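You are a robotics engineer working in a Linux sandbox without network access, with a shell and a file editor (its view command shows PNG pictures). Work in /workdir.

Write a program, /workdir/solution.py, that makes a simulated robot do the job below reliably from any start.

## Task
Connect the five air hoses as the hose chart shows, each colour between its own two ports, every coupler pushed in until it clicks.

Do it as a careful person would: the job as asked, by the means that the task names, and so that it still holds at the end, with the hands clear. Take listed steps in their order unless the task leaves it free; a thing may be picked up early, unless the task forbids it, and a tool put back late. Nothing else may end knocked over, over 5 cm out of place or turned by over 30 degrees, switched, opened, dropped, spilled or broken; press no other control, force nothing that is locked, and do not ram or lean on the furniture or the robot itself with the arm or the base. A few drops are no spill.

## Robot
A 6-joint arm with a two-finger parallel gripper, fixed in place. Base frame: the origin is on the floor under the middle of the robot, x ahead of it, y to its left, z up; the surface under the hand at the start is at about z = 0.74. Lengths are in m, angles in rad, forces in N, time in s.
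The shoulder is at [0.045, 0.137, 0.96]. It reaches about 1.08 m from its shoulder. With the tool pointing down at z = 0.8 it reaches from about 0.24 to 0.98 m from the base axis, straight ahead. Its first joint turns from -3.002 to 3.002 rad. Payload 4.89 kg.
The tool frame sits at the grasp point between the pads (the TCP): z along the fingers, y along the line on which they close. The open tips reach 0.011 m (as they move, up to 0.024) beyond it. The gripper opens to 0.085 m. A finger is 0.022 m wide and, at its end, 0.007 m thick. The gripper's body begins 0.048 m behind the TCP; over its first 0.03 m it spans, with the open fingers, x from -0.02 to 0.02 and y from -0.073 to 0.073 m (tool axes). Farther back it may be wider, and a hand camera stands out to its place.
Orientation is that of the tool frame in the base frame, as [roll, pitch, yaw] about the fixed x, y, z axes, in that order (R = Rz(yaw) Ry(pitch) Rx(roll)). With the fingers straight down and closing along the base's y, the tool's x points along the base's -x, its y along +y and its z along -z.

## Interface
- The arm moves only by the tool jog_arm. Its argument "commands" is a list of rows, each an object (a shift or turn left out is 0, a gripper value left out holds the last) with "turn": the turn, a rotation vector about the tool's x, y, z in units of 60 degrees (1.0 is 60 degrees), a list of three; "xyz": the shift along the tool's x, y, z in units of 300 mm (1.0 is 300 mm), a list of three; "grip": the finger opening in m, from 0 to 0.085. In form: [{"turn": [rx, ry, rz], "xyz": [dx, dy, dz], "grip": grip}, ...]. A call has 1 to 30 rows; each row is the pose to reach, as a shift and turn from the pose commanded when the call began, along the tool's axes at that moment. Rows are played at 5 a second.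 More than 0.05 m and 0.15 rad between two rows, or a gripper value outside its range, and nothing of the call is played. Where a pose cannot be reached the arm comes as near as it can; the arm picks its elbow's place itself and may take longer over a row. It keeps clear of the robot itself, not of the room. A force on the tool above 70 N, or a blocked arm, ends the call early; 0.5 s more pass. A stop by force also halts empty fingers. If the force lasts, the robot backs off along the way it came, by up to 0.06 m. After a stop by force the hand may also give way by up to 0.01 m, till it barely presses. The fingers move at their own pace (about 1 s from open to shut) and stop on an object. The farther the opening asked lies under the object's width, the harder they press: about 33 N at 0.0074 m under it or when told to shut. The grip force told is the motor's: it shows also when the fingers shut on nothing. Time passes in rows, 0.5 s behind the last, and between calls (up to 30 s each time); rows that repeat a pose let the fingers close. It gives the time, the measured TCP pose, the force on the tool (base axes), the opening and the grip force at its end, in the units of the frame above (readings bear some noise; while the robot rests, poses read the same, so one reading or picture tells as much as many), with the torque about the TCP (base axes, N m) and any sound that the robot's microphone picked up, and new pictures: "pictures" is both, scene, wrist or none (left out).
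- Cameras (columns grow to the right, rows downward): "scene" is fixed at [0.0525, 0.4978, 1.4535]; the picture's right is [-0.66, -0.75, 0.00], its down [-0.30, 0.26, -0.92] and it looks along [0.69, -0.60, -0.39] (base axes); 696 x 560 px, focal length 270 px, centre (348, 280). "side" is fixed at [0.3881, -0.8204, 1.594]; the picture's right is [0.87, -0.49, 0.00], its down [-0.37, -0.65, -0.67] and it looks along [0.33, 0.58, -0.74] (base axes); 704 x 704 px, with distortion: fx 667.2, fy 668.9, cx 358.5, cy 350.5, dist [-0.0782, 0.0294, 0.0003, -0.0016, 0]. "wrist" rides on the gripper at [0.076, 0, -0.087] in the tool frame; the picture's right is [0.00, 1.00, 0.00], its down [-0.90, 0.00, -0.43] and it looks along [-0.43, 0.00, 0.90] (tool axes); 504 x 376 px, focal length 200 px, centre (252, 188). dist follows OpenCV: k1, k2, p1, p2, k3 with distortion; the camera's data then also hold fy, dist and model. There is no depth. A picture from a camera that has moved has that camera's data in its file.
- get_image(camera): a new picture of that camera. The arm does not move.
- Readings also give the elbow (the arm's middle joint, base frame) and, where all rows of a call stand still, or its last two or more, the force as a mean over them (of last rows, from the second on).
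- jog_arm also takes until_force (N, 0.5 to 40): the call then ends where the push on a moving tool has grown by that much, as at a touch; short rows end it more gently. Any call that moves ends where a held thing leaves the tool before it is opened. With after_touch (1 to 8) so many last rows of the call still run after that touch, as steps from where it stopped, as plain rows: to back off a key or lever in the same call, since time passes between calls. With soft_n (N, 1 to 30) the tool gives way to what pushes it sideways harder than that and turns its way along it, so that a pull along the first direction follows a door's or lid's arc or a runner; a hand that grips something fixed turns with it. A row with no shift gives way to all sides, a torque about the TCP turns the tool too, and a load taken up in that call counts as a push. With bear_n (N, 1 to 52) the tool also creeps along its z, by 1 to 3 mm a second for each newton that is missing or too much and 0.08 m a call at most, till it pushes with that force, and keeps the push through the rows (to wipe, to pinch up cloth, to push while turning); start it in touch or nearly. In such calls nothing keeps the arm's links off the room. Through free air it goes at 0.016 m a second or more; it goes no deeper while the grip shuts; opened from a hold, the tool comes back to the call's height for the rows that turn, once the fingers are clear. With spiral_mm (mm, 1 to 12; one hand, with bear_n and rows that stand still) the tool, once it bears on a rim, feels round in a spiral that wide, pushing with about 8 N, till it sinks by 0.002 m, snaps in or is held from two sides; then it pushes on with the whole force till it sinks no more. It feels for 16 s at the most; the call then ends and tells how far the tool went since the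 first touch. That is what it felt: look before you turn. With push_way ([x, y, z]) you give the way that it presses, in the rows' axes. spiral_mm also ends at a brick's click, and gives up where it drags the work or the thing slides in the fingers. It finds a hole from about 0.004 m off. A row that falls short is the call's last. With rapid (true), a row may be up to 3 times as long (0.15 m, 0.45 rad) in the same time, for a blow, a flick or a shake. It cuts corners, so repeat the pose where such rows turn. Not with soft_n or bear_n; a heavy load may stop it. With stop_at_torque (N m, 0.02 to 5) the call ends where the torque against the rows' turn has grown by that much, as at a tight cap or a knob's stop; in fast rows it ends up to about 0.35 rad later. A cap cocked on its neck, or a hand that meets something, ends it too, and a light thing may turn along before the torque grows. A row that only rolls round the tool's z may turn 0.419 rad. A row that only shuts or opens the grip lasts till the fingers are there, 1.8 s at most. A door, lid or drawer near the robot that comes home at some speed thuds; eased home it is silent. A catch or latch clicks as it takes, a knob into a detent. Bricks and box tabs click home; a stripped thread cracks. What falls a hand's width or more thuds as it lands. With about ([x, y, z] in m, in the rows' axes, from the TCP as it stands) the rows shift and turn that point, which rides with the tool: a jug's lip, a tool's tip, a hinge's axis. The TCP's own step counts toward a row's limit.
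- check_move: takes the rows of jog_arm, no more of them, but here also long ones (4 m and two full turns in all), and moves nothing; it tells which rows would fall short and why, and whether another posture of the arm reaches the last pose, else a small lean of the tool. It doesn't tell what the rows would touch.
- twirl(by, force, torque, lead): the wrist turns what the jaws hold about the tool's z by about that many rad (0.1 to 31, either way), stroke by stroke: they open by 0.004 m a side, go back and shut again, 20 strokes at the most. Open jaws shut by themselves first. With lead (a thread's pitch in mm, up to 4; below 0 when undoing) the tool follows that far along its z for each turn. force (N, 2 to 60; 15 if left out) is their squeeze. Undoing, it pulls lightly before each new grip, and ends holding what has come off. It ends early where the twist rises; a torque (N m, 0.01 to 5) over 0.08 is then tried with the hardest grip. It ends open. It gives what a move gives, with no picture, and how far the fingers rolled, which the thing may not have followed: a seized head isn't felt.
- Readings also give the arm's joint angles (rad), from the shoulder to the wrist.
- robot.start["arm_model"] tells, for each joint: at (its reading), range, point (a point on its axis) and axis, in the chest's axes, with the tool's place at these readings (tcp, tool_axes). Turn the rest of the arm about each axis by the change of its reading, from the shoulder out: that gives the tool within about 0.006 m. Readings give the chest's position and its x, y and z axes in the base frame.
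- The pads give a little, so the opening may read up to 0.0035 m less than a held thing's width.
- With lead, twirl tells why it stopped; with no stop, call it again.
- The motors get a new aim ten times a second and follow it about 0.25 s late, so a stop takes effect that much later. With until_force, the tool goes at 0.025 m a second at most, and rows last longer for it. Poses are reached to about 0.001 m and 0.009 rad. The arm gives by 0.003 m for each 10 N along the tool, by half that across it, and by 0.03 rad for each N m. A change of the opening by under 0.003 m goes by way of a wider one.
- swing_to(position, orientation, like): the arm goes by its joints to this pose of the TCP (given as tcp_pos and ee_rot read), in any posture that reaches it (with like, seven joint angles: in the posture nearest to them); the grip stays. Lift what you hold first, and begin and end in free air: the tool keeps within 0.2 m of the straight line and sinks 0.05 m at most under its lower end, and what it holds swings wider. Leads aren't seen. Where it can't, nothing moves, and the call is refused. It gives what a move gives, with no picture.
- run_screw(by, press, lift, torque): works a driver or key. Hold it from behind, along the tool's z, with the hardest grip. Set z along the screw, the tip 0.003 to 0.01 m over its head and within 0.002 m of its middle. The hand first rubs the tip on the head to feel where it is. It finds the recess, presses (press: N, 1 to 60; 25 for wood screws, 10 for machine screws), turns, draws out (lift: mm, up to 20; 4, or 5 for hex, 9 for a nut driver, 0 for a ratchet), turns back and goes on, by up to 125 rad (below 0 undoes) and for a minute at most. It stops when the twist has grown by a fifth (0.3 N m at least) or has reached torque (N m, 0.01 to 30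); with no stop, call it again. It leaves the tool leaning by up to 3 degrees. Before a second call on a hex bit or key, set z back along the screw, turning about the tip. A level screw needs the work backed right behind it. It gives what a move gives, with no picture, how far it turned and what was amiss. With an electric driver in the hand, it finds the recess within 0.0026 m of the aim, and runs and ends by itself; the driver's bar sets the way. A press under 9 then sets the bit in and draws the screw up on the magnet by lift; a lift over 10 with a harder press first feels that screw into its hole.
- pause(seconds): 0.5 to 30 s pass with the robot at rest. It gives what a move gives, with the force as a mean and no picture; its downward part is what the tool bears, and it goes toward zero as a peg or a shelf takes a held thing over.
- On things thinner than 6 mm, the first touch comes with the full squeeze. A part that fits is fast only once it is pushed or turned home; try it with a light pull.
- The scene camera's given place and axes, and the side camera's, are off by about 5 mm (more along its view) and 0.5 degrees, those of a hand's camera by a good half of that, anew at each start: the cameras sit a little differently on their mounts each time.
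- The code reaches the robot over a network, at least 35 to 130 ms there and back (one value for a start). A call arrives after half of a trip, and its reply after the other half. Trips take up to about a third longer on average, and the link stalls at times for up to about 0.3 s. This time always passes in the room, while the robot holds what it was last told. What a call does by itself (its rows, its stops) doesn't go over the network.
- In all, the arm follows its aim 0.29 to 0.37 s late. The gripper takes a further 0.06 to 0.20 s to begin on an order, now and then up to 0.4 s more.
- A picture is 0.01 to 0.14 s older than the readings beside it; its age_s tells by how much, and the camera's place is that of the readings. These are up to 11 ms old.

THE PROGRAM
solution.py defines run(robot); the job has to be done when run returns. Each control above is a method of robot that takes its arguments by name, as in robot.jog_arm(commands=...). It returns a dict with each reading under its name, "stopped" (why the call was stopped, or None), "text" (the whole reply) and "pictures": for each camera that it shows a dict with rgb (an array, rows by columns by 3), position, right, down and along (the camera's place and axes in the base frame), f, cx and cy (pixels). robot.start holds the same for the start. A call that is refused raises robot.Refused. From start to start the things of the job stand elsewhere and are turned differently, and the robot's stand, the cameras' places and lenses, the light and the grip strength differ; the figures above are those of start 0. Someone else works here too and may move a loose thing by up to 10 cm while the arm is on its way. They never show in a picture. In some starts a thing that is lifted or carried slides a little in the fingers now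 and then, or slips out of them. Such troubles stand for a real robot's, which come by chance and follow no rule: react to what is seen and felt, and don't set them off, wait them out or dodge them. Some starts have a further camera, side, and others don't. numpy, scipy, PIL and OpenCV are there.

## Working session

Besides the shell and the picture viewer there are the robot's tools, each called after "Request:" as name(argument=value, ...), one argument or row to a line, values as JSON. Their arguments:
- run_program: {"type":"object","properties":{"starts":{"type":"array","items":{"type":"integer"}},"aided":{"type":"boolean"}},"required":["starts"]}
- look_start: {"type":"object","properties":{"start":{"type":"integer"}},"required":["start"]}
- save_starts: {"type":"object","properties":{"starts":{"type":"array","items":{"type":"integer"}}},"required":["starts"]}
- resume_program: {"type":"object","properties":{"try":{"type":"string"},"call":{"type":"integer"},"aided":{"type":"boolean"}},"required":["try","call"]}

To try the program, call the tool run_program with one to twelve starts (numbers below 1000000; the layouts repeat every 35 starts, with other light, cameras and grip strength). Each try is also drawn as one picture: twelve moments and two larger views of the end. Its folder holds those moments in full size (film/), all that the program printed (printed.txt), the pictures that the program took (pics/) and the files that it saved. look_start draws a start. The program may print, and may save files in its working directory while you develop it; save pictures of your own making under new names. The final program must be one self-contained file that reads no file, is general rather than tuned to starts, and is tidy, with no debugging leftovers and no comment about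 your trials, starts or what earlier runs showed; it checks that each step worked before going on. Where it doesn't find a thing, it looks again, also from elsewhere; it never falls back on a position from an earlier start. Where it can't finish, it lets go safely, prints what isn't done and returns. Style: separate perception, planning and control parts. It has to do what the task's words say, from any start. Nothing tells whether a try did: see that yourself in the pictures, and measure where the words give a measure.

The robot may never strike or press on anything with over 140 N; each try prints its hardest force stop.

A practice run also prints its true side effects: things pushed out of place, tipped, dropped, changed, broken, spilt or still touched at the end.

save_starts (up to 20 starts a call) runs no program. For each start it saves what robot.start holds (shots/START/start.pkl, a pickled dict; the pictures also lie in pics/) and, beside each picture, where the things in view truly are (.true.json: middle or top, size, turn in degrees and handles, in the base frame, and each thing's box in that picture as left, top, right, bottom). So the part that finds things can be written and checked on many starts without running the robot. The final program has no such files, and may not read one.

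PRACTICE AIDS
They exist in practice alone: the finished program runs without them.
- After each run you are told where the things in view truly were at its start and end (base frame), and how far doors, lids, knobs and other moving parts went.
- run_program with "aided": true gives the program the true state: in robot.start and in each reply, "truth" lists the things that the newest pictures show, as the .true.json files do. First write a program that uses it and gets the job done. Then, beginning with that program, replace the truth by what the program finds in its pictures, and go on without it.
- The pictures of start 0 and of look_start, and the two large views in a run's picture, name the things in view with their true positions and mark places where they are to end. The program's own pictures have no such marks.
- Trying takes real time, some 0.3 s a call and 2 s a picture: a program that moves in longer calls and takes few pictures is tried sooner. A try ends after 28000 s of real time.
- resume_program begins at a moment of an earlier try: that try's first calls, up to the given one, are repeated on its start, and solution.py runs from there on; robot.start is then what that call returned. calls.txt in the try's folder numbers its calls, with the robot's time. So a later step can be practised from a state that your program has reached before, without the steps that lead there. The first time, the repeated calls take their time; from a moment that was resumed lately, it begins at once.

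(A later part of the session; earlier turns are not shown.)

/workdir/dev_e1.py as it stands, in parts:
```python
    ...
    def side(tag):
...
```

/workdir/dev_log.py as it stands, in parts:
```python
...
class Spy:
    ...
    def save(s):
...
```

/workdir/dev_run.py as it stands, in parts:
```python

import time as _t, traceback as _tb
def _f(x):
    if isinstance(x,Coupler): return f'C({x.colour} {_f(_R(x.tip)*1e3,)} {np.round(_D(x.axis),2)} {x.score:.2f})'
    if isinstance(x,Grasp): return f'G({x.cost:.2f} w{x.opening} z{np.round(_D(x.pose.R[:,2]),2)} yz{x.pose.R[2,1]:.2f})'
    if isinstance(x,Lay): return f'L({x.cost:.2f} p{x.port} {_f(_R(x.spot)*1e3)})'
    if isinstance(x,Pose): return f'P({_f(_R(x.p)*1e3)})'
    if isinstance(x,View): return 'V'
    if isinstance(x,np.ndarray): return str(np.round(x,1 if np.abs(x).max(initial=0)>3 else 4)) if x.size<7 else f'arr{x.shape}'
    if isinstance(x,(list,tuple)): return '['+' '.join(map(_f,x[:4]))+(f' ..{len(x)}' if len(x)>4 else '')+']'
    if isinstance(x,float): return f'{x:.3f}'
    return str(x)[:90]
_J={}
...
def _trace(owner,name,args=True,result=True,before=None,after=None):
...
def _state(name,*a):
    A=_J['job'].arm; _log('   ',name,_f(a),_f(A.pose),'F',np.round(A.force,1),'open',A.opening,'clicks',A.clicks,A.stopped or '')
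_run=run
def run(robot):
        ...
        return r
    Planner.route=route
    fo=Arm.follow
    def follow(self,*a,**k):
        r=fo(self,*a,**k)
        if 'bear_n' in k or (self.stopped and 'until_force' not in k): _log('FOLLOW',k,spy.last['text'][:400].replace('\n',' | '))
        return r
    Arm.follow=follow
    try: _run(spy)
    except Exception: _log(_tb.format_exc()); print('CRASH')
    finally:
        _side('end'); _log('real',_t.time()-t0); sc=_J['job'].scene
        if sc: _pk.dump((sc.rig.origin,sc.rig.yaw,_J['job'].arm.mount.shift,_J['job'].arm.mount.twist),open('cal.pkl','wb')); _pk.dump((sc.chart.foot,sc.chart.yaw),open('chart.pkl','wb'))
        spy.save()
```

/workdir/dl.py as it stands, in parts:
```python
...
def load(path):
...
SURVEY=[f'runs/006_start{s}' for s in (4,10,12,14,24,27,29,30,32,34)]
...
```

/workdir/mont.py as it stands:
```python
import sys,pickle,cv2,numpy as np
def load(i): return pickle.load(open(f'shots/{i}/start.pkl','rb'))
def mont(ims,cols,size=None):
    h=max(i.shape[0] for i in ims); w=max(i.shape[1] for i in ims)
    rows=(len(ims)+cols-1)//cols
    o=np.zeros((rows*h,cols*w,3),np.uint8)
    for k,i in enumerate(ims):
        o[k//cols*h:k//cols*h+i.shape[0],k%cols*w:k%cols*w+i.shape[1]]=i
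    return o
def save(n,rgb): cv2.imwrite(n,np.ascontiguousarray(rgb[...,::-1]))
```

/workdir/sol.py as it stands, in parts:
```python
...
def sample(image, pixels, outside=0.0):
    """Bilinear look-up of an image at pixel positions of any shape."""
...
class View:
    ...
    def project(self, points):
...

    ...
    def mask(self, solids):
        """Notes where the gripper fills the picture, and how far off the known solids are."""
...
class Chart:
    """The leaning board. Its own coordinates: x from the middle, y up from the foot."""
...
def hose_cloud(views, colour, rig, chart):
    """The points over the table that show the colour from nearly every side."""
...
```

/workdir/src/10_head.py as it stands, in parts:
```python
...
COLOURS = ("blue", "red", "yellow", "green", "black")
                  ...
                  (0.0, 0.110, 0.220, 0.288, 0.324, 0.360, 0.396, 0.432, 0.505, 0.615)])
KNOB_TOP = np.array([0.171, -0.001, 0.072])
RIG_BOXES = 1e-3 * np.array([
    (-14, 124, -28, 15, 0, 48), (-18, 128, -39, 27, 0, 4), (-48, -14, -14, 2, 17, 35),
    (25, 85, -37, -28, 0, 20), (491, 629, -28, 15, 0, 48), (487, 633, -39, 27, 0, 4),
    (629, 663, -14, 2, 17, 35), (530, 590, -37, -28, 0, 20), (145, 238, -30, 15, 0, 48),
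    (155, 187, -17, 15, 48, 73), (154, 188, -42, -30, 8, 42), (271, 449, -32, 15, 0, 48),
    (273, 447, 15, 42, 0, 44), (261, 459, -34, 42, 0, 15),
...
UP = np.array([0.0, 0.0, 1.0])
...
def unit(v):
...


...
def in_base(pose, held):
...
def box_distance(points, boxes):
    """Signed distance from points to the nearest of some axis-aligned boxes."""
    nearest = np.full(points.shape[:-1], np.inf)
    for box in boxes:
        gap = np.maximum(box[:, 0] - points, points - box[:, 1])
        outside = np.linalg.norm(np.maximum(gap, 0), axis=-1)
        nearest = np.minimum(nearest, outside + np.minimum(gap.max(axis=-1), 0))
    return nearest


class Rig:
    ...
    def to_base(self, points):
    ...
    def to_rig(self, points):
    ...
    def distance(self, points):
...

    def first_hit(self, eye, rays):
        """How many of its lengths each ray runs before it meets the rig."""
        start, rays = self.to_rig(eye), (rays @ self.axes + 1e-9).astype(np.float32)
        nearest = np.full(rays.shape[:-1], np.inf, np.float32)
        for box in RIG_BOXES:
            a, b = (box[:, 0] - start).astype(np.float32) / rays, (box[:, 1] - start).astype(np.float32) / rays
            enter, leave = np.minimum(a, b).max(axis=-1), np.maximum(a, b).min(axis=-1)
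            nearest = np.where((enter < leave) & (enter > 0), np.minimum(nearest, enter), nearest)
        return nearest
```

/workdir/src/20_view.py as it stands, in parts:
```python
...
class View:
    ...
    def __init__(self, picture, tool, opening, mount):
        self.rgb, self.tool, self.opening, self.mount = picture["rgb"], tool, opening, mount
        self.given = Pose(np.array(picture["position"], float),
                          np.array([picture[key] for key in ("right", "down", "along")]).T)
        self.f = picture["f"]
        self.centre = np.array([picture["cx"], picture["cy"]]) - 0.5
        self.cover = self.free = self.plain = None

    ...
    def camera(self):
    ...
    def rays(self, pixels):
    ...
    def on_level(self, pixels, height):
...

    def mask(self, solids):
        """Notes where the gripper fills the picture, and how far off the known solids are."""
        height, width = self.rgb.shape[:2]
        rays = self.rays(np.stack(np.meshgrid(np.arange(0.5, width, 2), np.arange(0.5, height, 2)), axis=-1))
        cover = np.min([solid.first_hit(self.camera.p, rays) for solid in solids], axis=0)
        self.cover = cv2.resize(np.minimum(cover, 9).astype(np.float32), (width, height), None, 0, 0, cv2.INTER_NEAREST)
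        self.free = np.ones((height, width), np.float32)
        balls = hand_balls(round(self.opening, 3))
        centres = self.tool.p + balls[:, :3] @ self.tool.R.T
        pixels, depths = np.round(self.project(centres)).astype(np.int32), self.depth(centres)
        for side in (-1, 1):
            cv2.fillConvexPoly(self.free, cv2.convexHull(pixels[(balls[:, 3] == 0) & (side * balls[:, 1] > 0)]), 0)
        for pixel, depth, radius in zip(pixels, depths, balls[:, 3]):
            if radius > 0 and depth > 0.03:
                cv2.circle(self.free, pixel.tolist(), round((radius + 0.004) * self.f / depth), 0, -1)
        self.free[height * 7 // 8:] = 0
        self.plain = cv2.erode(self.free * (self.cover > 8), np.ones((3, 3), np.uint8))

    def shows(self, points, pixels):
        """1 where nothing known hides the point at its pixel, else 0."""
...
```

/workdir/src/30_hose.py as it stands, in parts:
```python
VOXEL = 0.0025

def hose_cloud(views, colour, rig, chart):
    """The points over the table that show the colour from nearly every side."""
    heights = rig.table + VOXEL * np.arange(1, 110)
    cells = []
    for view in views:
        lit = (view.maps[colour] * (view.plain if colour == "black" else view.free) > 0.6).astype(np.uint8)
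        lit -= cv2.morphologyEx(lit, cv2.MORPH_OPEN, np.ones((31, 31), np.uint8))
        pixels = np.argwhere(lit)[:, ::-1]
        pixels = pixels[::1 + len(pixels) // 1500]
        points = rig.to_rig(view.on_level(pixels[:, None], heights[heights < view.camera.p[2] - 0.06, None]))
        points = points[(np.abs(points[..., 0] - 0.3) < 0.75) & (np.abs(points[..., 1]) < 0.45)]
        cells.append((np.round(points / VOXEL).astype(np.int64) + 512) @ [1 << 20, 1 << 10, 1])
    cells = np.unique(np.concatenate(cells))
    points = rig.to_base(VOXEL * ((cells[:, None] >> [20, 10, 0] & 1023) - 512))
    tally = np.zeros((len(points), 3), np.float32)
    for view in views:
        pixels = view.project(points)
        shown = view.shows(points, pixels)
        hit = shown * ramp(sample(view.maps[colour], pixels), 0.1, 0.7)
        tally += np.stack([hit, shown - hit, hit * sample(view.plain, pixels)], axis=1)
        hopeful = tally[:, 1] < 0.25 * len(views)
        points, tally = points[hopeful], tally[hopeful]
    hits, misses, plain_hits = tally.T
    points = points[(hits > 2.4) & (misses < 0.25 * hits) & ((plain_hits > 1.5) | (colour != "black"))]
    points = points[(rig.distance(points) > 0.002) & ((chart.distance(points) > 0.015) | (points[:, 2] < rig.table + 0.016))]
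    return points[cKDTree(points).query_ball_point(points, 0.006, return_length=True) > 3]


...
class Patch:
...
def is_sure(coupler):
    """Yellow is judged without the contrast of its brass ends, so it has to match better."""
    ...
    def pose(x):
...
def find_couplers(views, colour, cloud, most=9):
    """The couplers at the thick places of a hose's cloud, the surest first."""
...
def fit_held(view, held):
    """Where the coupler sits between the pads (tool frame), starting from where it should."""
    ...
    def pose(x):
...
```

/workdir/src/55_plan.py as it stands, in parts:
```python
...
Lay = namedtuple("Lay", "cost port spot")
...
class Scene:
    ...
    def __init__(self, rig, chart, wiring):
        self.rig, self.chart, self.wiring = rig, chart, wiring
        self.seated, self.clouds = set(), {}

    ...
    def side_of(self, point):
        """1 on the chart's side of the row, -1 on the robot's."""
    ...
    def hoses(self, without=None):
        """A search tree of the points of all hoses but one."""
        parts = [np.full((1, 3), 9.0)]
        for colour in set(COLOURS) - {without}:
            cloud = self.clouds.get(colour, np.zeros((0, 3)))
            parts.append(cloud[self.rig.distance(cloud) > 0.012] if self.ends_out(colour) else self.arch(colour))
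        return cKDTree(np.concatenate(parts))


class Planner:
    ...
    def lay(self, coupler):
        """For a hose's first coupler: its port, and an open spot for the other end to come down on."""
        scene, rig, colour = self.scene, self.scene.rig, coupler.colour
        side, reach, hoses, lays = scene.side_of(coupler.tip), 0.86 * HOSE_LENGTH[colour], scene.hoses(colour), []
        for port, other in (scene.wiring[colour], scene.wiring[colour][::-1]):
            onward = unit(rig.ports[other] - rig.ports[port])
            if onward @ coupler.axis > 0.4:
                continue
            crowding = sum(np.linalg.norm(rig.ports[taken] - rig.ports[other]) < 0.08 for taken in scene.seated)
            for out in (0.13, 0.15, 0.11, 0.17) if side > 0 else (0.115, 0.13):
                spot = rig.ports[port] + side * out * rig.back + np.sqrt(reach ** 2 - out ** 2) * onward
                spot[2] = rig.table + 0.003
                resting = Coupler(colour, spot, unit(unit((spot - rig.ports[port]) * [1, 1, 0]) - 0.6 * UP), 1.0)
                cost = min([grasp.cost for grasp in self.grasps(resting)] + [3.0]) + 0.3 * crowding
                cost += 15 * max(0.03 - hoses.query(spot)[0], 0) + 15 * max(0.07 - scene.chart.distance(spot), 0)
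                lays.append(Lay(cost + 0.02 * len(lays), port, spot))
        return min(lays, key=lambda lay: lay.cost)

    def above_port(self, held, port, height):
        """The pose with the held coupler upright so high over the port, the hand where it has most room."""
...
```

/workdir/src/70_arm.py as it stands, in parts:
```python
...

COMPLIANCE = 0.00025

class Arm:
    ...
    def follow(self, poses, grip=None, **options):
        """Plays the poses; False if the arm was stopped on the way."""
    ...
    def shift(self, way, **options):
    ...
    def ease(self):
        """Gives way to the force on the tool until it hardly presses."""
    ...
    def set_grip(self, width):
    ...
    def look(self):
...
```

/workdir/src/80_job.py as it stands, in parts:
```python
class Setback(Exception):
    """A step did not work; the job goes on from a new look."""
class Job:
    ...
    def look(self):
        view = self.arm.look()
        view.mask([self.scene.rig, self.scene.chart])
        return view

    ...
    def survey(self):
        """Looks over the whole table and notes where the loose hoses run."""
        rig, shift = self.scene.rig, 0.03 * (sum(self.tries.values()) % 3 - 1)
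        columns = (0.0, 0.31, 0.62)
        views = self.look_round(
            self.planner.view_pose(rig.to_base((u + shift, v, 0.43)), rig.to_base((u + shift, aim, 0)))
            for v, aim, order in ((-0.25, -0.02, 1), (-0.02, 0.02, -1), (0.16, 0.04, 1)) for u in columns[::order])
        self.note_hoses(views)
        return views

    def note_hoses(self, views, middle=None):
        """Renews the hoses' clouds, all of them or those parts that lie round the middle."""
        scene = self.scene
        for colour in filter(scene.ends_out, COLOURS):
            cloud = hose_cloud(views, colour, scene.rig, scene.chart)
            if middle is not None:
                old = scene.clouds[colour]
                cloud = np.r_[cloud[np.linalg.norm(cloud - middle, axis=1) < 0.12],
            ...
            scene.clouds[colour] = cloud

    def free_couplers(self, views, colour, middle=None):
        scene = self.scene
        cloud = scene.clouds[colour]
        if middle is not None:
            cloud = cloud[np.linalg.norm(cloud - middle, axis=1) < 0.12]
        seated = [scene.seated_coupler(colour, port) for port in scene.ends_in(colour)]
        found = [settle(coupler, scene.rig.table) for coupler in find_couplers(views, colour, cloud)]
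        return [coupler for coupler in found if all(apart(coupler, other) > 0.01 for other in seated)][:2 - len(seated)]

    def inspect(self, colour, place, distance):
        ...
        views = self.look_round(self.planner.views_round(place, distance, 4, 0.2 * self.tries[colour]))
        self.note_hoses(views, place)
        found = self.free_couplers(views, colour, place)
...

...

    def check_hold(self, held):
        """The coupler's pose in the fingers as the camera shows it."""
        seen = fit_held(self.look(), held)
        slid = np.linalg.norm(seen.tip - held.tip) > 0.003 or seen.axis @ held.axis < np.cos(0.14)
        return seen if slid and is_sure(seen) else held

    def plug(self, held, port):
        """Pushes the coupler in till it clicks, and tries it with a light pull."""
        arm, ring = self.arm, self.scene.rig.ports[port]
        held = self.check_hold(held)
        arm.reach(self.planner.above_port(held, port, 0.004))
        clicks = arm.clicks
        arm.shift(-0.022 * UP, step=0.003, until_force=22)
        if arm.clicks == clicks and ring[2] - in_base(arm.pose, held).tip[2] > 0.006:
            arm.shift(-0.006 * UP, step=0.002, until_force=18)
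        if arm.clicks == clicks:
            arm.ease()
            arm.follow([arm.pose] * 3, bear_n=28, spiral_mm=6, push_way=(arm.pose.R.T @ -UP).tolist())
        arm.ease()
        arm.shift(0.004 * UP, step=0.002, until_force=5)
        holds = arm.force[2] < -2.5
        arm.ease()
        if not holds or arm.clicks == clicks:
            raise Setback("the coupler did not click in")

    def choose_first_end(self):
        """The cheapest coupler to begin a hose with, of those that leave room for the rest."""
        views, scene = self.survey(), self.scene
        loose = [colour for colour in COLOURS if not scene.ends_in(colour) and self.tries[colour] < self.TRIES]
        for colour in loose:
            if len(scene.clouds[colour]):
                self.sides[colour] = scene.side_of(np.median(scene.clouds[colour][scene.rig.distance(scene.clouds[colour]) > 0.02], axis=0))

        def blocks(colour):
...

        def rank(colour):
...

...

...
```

```bash
cd /workdir
grep -n "FOLLOW" runs/008_start0/log.txt | cut -c1-700 | head -3; sed -n 305,312p runs/008_start0/calls.txt | cut -c1-300
cat > t3.py <<'E'
from dl import *
D,V,rig,m=load('runs/008_start0'); ch=Chart(*pickle.load(open('runs/008_start0/chart.pkl','rb')))
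S=[v for v in V if v.tag=='survey'][:9]
for v in S: v.mask([rig,ch])
for c in COLOURS:
    t=time.time(); cl=hose_cloud(S,c,rig,ch); k=cl[rig.distance(cl)>0.02]; r=rig.to_rig(k)*1e3
    print(c,len(cl),len(k),np.median(r,axis=0).round(),(r[:,1]>0).mean(),time.time()-t)
    print(np.histogram(r[:,1],np.arange(-450,451,50))[0], np.histogram(r[:,2],np.arange(0,300,25))[0])
E
python3 t3.py
```

```text
101:309 603 FOLLOW {'bear_n': 28, 'spiral_mm': 6, 'push_way': [0.6881962647599227, -0.002606552842440448, 0.725519887427471]} t: 603.3 | tcp_pos: [0.7091, -0.2546, 0.8235] | ee_rot: [3.128, 0.81, 3.133] | wrist_force: [-0.4, 0.7, 2.0] | mean force: [0.03, -0.16, 8.7] | wrist_torque: [0.1, 0.07, 0.04] | opening: 0.015 | grasp_force: 32.7 | joint angles: [-0.747, 0.703, 0.0, 1.997, 3.349, 1.051, -0.565] | elbow: [0.2649, -0.1823, 1.283] | joints allow a turn about the tool's z of: [3.491, -2.443] | the tool went since the first touch: [0.0006, 
283:754 1546 FOLLOW {'bear_n': 28, 'spiral_mm': 6, 'push_way': [0.9920980708146866, -0.0034614676941456535, 0.1254170487899438]} t: 1545.5 | tcp_pos: [0.697, -0.2908, 0.8206] | ee_rot: [3.112, 1.422, -2.995] | wrist_force: [-1.5, 0.3, 1.6] | mean force: [-0.69, 1.78, 7.16] | wrist_torque: [-0.05, 0.12, -0.16] | opening: 0.0066 | grasp_force: 31.7 | joint angles: [-0.953, 1.122, 0.0, 1.792, 4.147, 0.464, -0.3] | elbow: [0.2901, -0.3063, 1.1469] | joints allow a turn about the tool's z of: [3.316, -2.793] | the tool went since the first touch: [-0
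328:908 1857 FOLLOW {'bear_n': 28, 'spiral_mm': 6, 'push_way': [0.8338245368119703, -0.012470751790783514, 0.5518886863852857]} t: 1856.9 | tcp_pos: [0.7062, -0.3629, 0.822] | ee_rot: [3.128, 0.988, -3.114] | wrist_force: [-4.7, -2.6, 10.0] | mean force: [-0.08, 0.52, 7.27] | wrist_torque: [-0.03, -0.03, -0.02] | opening: 0.0147 | grasp_force: 32.7 | joint angles: [-0.93, 0.841, 0.0, 1.85, 3.396, 0.808, -0.672] | elbow: [0.2539, -0.2488, 1.2428] | joints allow a turn about the tool's z of: [3.665, -2.269] | the tool went since the first touch: 
305 594.9 s jog_arm
306 596.0 s pause
307 597.0 s jog_arm
308 598.1 s pause
309 603.3 s jog_arm
310 604.5 s pause
311 605.4 s jog_arm
312 606.5 s pause
blue 18261 17648 [-170.  397.  130.] 0.953649138712602 2.2927017211914062
[   0    0    0    0    0    0    0  818    0    0    0    0    0    0
  252 2342 5796 8392] [ 790   28    0 1176 5171 6110 2849 1120  404    0    0]
red 1429 970 [420. 127.  12.] 0.9948453608247423 0.6866133213043213
[  0   0   0   0   0   0   0   0   5   0   0 497 409  14  45   0   0   0] [893  27  10  40   0   0   0   0   0   0   0]
yellow 2026 2026 [455.  98.  10.] 0.9664363277393879 0.6779851913452148
[   0    0    0    0    0   24   21   23    0    0 1050  777    4    0
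   73   54    0    0] [1809   90   73    0    0    0    2   52    0    0    0]
green 1452 1452 [ 370. -121.    7.] 0.01928374655647383 0.5323264598846436
[  0   0   0   0   0 496 587 341   0   0   0   0   0   0  28   0   0   0] [1377   69    6    0    0    0    0    0    0    0    0]
black 8975 5540 [982. -48.  42.] 0.3016245487364621 1.3623898029327393
[   0    0    0    0    0    0   17 2666 1186   89    0  461 1009    0
    0    6   62   44] [2212  876 1082  630   93   58   18   46  160  271   94]
```

View /workdir/runs/008_start0/film.png

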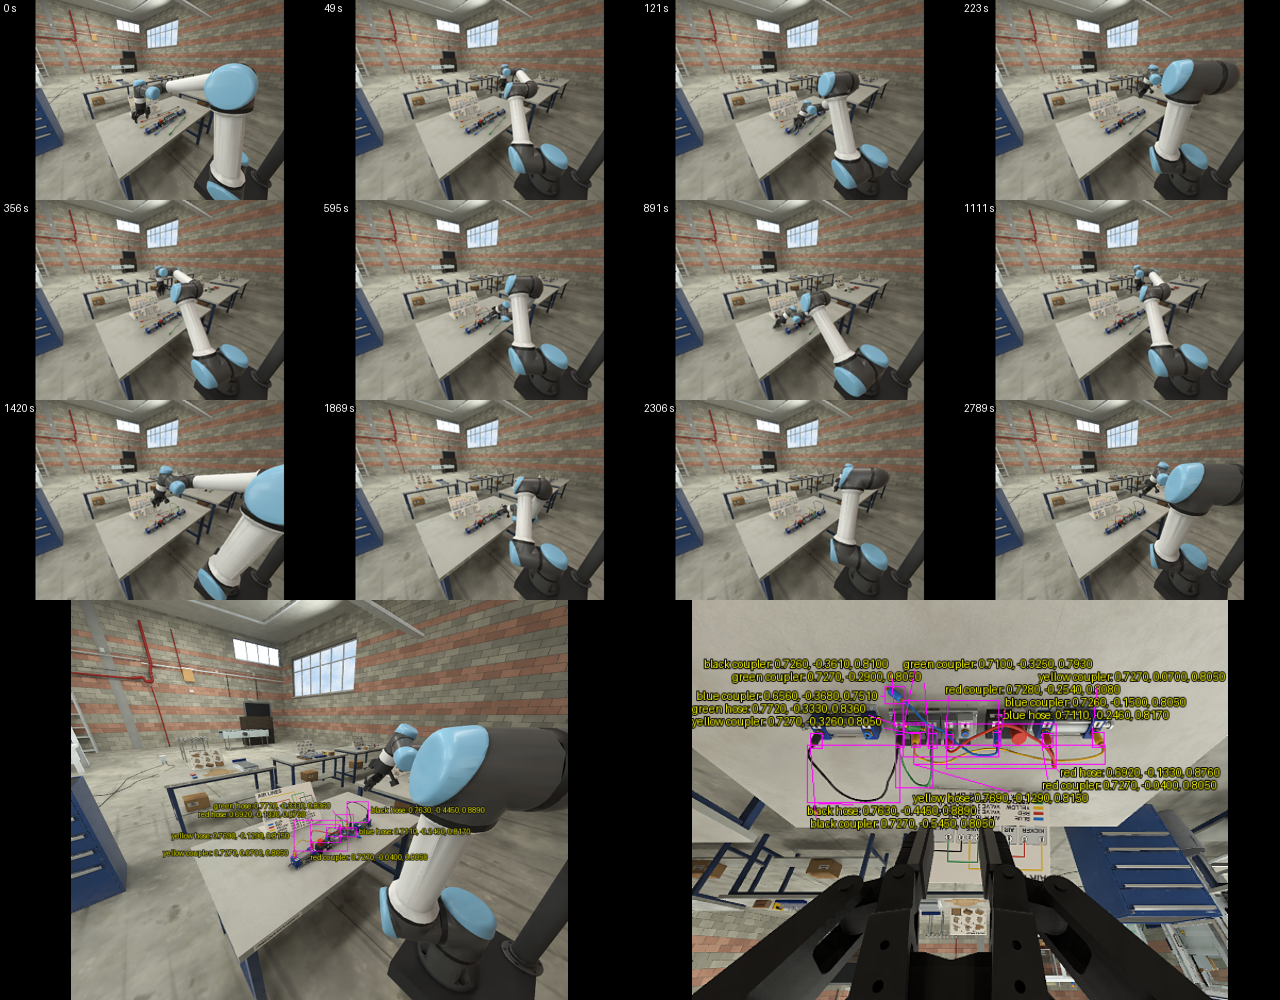

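```bash
cd /workdir && cat > t4.py <<'E'
from dl import *
L=pickle.load(open('lay.pkl','rb'))
print(type(L), L[0] if isinstance(L,list) and 0 else '')
e=L[0]; print(type(e), [type(x) for x in (e.values() if isinstance(e,dict) else e)])
ims=[]
for p in SURVEY:
    D,V,rig,m=load(p)
    us,vs=np.meshgrid(np.arange(-0.7,1.3,0.004),np.arange(0.8,-0.5,-0.004))
    P=rig.to_base(np.stack([us,vs,0*us],-1)); acc=[]
    for v in V[7:]:
        v.mask([rig]); px=v.project(P); im=sample(v.rgb.astype(np.float32),px); ok=sample(v.free,px)>.9
        im[~ok]=np.nan; acc.append(im)
    im=np.nan_to_num(np.nanmedian(acc,axis=0)).astype(np.uint8)
    for u in (-0.3,0,0.615,0.9): im[:,int((u+.7)/.004)]=(255,0,255)
    for vv in (-0.25,0,0.4): im[int((0.8-vv)/.004)]=(255,0,255)
    ims.append(im)
save('v/a.png',mont(ims,3))
E
python3 t4.py 2>&1 | grep -v -i warn
```

```text
  im=np.nan_to_num(np.nanmedian(acc,axis=0)).astype(np.uint8)
<class 'dict'> 
<class 'dict'> [<class 'tuple'>, <class 'list'>, <class 'tuple'>, <class 'dict'>]
```

View /workdir/v/a.png

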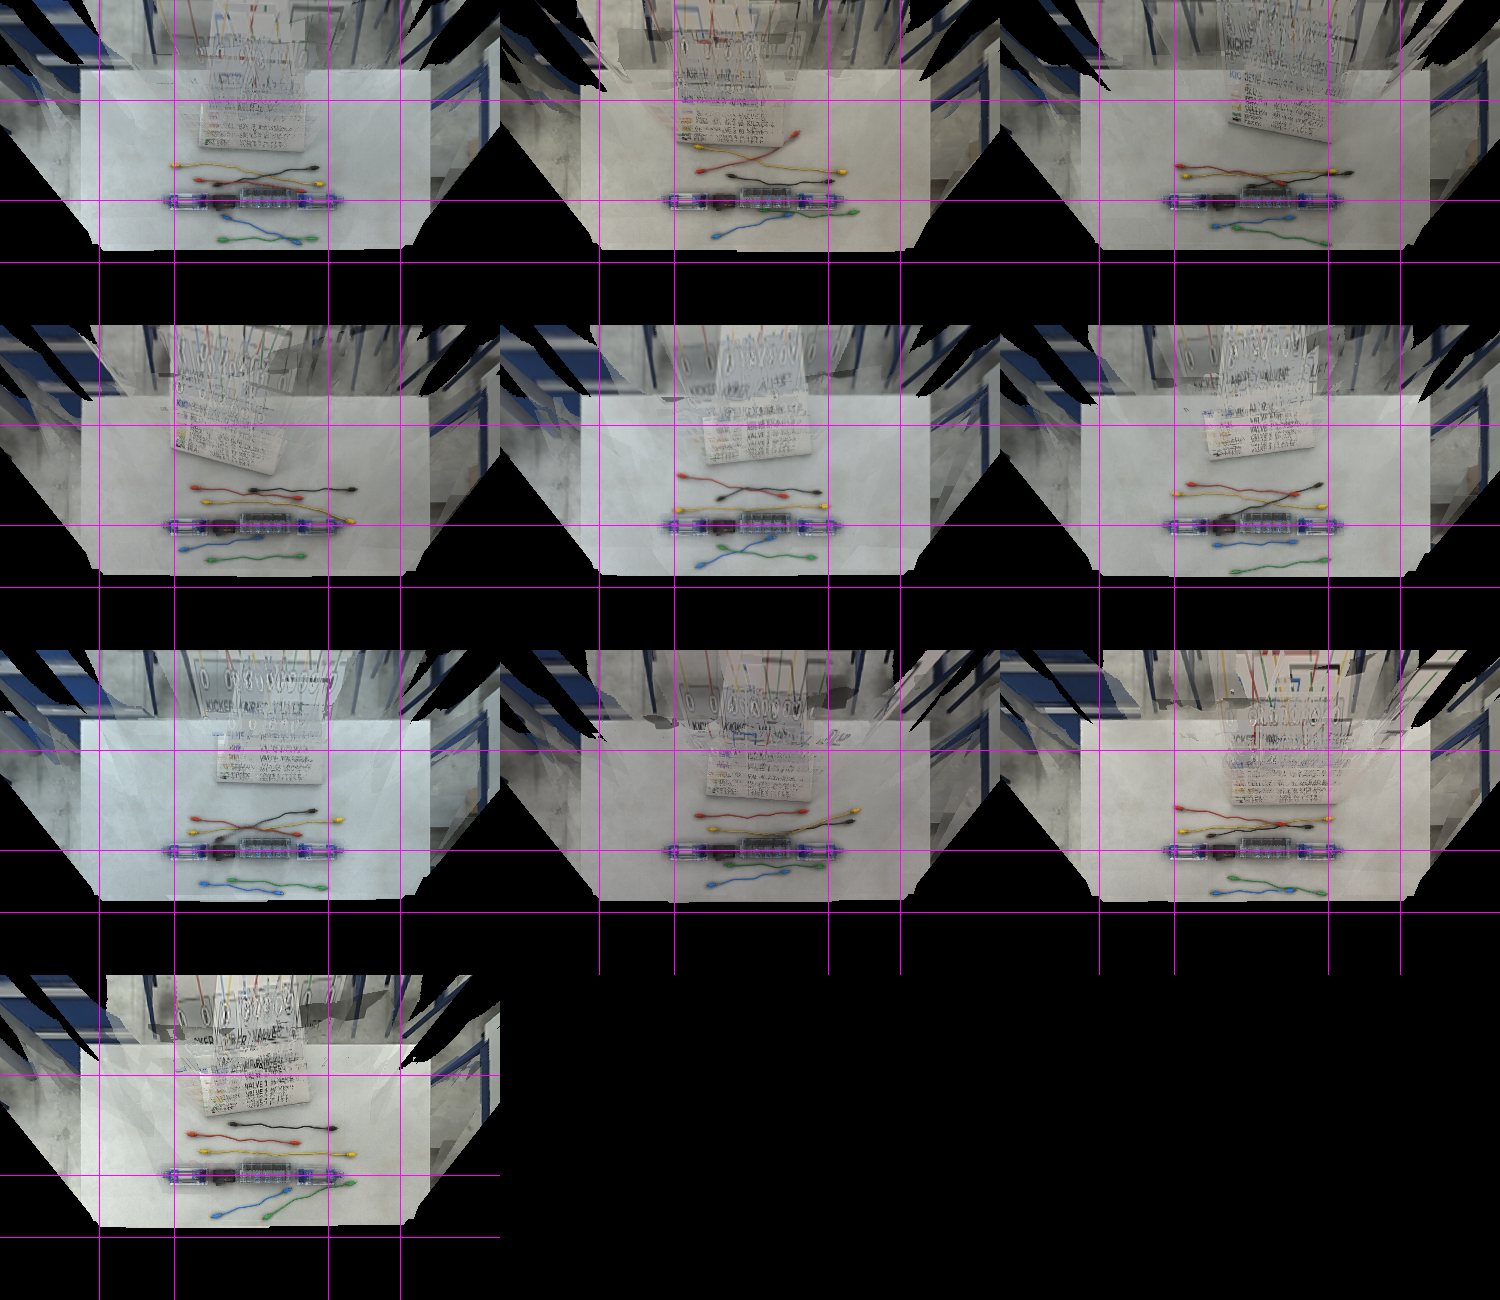

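```bash
cd /workdir && cat > t5.py <<'E'
from dl import *
L=pickle.load(open('lay.pkl','rb'))
e=L[0]; print({k:(type(v),str(v)[:200]) for k,v in e.items()})
E
python3 t5.py
```

```text
{'rig': (<class 'tuple'>, '(array([0.72715121, 0.06298888, 0.74      ]), np.float64(-1.5707963267948966))'), 'C': (<class 'list'>, "[('blue', array([0.64358132, 0.05034942, 0.7475    ]), array([-0.12403473,  0.99227788,  0.        ])), ('blue', array([ 0.67952211, -0.29433621,  0.7475    ]), array([ 0.12933918, -0.99160041,  0.   "), 'chart': (<class 'tuple'>, '(array([ 0.98863225, -0.12994958,  0.742     ]), np.float64(-1.6231562043547265))'), 'start': (<class 'dict'>, "{'stopped': None, 'text': 't: 0.0\\ntcp_pos: [0.6042, 0.1935, 1.0194]\\nee_rot: [-3.141, 0.0, -3.142]\\nwrist_force: [0.1, 1.0, 0.6]\\nwrist_torque: [-0.02, -0.02, 0.02]\\nopening: 0.0852\\ngrasp_force: 0.2")}
```

```bash
cd /workdir && python3 - <<'E'
import re
def sub(path,a,b):
    s=open(path).read(); assert s.count(a)==1,(path,a,s.count(a)); open(path,'w').write(s.replace(a,b))
sub('src/10_head.py','KNOB_TOP = np','TABLE_TOP = np.array([(-0.36, 1.01), (-0.255, 0.51), (-0.01, 0.0)])\nKNOB_TOP = np')
sub('src/10_head.py','''    def first_hit(self, eye, rays):
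        """How many of its lengths each ray runs before it meets the rig."""''','''    def first_hit(self, eye, rays, boxes=RIG_BOXES):
        """How many of its lengths each ray runs before it meets the rig."""''')
sub('src/10_head.py','        for box in RIG_BOXES:\n            a, b','        for box in boxes:\n            a, b')
sub('src/20_view.py','''    def mask(self, solids):
        """Notes where the gripper fills the picture, and how far off the known solids are."""''','''    def mask(self, rig, chart):
        """Notes where the picture shows the gripper, the room or the bare table, and how far off the solids are."""''')
sub('src/20_view.py','''        cover = np.min([solid.first_hit(self.camera.p, rays) for solid in solids], axis=0)
        self.cover = cv2.resize(np.minimum(cover, 9).astype(np.float32), (width, height), None, 0, 0, cv2.INTER_NEAREST)
''','''        eye = self.camera.p
        cover = np.minimum(rig.first_hit(eye, rays), chart.first_hit(eye, rays))
        self.cover, table = (np.minimum(run, 9).astype(np.float32).repeat(2, axis=0).repeat(2, axis=1)
                             for run in (cover, rig.first_hit(eye, rays, [TABLE_TOP])))
''')
sub('src/20_view.py','''        self.plain = cv2.erode(self.free * (self.cover > 8), np.ones((3, 3), np.uint8))
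''','''        self.known = self.free * (np.minimum(self.cover, table) < 8)
        self.plain = cv2.erode(self.known * (self.cover > 8), np.ones((3, 3), np.uint8))
''')
sub('src/20_view.py','self.cover = self.free = self.plain = None','self.cover = self.free = self.known = self.plain = None')
sub('src/30_hose.py','''def hose_cloud(views, colour, rig, chart):
    """The points over the table that show the colour from nearly every side."""''','''def hose_cloud(views, colour, rig, chart, middle, reach):
    """The points within reach of the middle that show the colour from nearly every side."""''')
sub('src/30_hose.py','else view.free) > 0.6','else view.known) > 0.6')
sub('src/30_hose.py','''        pixels = pixels[::1 + len(pixels) // 1500]
        points = rig.to_rig(view.on_level(pixels[:, None], heights[heights < view.camera.p[2] - 0.06, None]))
        points = points[(np.abs(points[..., 0] - 0.3) < 0.75) & (np.abs(points[..., 1]) < 0.45)]
''','''        pixels = pixels[np.linalg.norm(np.cross(unit(view.rays(pixels)), middle - view.camera.p), axis=1) < reach]
        pixels = pixels[::1 + len(pixels) // 1500]
        points = view.on_level(pixels[:, None], heights[heights < view.camera.p[2] - 0.06, None])
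        points = rig.to_rig(points[np.linalg.norm(points - middle, axis=-1) < reach])
''')
sub('src/30_hose.py','heights = rig.table + VOXEL * np.arange(1, 110)','heights = rig.table + VOXEL * np.arange(1, min(100, reach / VOXEL + 20))')
sub('src/30_hose.py','shown = view.shows(points, pixels)\n        hit','shown = view.shows(points, pixels) * sample(view.known, pixels)\n        hit')
sub('src/70_arm.py','COMPLIANCE = 0.00025','COMPLIANCE = 0.00042')
sub('src/80_job.py','view.mask([self.scene.rig, self.scene.chart])','view.mask(self.scene.rig, self.scene.chart)')
sub('src/80_job.py','((-0.25, -0.02, 1), (-0.02, 0.02, -1), (0.16, 0.04, 1))','((-0.25, -0.08, 1), (-0.02, -0.02, -1), (0.16, 0.04, 1))')
sub('src/80_job.py','        self.note_hoses(views)\n','        self.note_hoses(views, rig.to_base((0.31, 0.0, 0.0)), 0.7)\n')
s=open('src/80_job.py').read()
a=s.index('    def note_hoses'); b=s.index('    def free_couplers')
s=s[:a]+'''    def note_hoses(self, views, middle, reach):
        """Renews those parts of the loose hoses' clouds that lie within reach of the middle."""
        scene = self.scene
        for colour in filter(scene.ends_out, COLOURS):
            old = scene.clouds[colour]
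            scene.clouds[colour] = np.r_[hose_cloud(views, colour, scene.rig, scene.chart, middle, reach),
                                         old[np.linalg.norm(old - middle, axis=1) >= reach]]

'''+s[b:]
s=s.replace('self.note_hoses(views, place)','self.note_hoses(views, place, 0.12)')
a=s.index('    def check_hold'); b=s.index('    def choose_first_end')
s=s[:a]+'''    def check_hold(self, held):
        """The coupler's pose in the fingers as the camera shows it."""
        seen = fit_held(self.look(), held)
        slid = np.linalg.norm(seen.tip - held.tip) > 0.005 or seen.axis @ held.axis < np.cos(0.2)
        return seen._replace(tip=seen.tip * [1, 0, 1]) if slid and is_sure(seen) else held

    def plug(self, held, port):
        """Pushes the coupler in till it clicks, and tries it with a light pull."""
        arm, ring = self.arm, self.scene.rig.ports[port]
        held = self.check_hold(held)
        arm.reach(self.planner.above_port(held, port, 0.004))
        clicks = arm.clicks
        arm.shift(-0.022 * UP, step=0.003, until_force=20)
        if arm.clicks == clicks and ring[2] - in_base(arm.pose, held).tip[2] < 0.004:
            arm.follow([arm.pose] * 3, bear_n=25, spiral_mm=6, push_way=(arm.pose.R.T @ -UP).tolist())
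        for _ in range(2):
            if arm.clicks == clicks:
                arm.ease()
                arm.shift(-0.02 * UP, step=0.003, until_force=25)
            if arm.clicks == clicks and ring[2] - in_base(arm.pose, held).tip[2] > 0.005:
                arm.set_grip(0.017)
                arm.set_grip(0.0)
        arm.ease()
        low = arm.pose.p[2]
        arm.shift(0.005 * UP, step=0.002, until_force=5)
        if arm.clicks == clicks or not arm.stopped or arm.pose.p[2] - low > 0.002:
            raise Setback("the coupler did not click in")

'''+s[b:]
s=s.replace('''            if len(scene.clouds[colour]):
                self.sides[colour] = scene.side_of(np.median(scene.clouds[colour][scene.rig.distance(scene.clouds[colour]) > 0.02], axis=0))
''','''            cloud = scene.clouds[colour]
            cloud = cloud[(scene.rig.distance(cloud) > 0.015) & (cloud[:, 2] < scene.rig.table + 0.02)]
            if len(cloud):
                self.sides[colour] = scene.side_of(np.median(cloud, axis=0))
''')
open('src/80_job.py','w').write(s)
sub('src/55_plan.py','self.seated, self.clouds = set(), {}','self.seated, self.clouds = set(), {colour: np.zeros((0, 3)) for colour in COLOURS}')
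sub('src/55_plan.py','cloud = self.clouds.get(colour, np.zeros((0, 3)))','cloud = self.clouds[colour]')
sub('src/55_plan.py','''                lays.append(Lay(cost + 0.02 * len(lays), port, spot))
''','''                lays.append(Lay(cost + 0.02 * len(lays), port, spot))
                if cost < 0.15:
                    break
''')
sub('dev_run.py',"    try: _run(spy)\n","""    rec=Job.recover; _J['sb']=0
    def recover(self,e):
        rec(self,e); _J['sb']+=1
        if _J['sb']>=_MAXSB or spy.last['t']>_MAXT: raise KeyboardInterrupt
    Job.recover=recover
    def _pic(name,*a):
        if name=='set_grip' and a[0]>0: return
        spy.tag='held_'+name; T=spy.get_image(camera='wrist').get('truth')
    _trace(Arm,'set_grip',False,False,after=_pic); _trace(Job,'pick',False,False,after=_pic); _trace(Job,'plug',False,False,after=_pic)
    try: _run(spy)
    except KeyboardInterrupt: print('ABORT')
""")
sub('dev_run.py',"_J={}\n","_J={}; _MAXSB=5; _MAXT=1600\n")
sub('dev_run.py',"spy.last['text'][:400].replace('\\n',' | ')","' | '.join(l for l in spy.last['text'].split('\\n') if not l.startswith(('t:','tcp','ee_','joint','elbow','chest','wrist_t','grasp')))")
sub('dev_run.py',"np.round(x,1 if np.abs(x).max(initial=0)>3 else 4))","np.round(x,1 if np.abs(x).max(initial=0)>3 else 4)+0)")
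sub('dev_run.py',"import time as _t","np.set_printoptions(suppress=True)\nimport time as _t")
sub('dev_run.py',"A.stopped or ''","(A.stopped or '')[:60]")
E
./build.sh dev_log.py dev_run.py
cat > t3.py <<'E'
from dl import *
D,V,rig,m=load('runs/008_start0'); ch=Chart(*pickle.load(open('runs/008_start0/chart.pkl','rb')))
for S,mid,reach in (([v for v in V if v.tag=='survey'][:9],rig.to_base((.31,0,0)),.7),([v for v in V if v.tag=='inspect'][:4],np.array([0.6475,0.0255,0.7477]),.12)):
  t=time.time()
  for v in S: v.mask(rig,ch)
  print('mask',time.time()-t)
  for c in COLOURS:
    t=time.time(); cl=hose_cloud(S,c,rig,ch,mid,reach); k=cl[(rig.distance(cl)>0.015)&(cl[:,2]<rig.table+.02)]; r=rig.to_rig(k)*1e3
    print(c,len(cl),len(k),np.median(r,axis=0).round() if len(k) else '',time.time()-t)
    t=time.time(); print([(rig.to_rig(x.tip).round(3),round(x.score,2)) for x in find_couplers(S,c,cl)],time.time()-t)
E
python3 t3.py
```

```text
mask 1.7171802520751953
blue 1490 872 [100. -72.   7.] 1.237767219543457
[(array([ 0.02 , -0.082,  0.006]), np.float64(0.73)), (array([ 0.364, -0.048,  0.006]), np.float64(0.72))] 2.3633108139038086
red 1432 798 [437. 125.  10.] 0.5805742740631104
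[(array([0.474, 0.118, 0.005]), np.float64(0.81)), (array([0.026, 0.197, 0.005]), np.float64(0.8))] 3.0349833965301514
yellow 2025 1641 [487.  98.   7.] 0.6723556518554688
[(array([0.602, 0.095, 0.009]), np.float64(0.96)), (array([-0.024,  0.108,  0.005]), np.float64(0.96))] 3.7195169925689697
green 1455 1296 [ 370. -127.    7.] 0.5924201011657715
[(array([ 0.133, -0.177,  0.007]), np.float64(0.9)), (array([ 0.529, -0.094,  0.006]), np.float64(0.89))] 3.1187686920166016
black 5002 1349 [492. 157.   7.] 0.7622292041778564
[(array([0.274, 0.175, 0.005]), np.float64(0.73)), (array([0.661, 0.145, 0.012]), np.float64(0.7))] 7.818424463272095
mask 0.8754045963287354
blue 503 497 [ 50. -78.   7.] 0.2166736125946045
[(array([ 0.02 , -0.082,  0.007]), np.float64(0.9))] 1.203498125076294
red 0 0  0.026732921600341797
[] 0.00031280517578125
yellow 13 13 [ 22. -82.   7.] 0.042113542556762695
[] 0.00043082237243652344
green 0 0  0.037285566329956055
[] 0.0003116130828857422
black 158 0  0.04989790916442871
[] 0.6841113567352295
```

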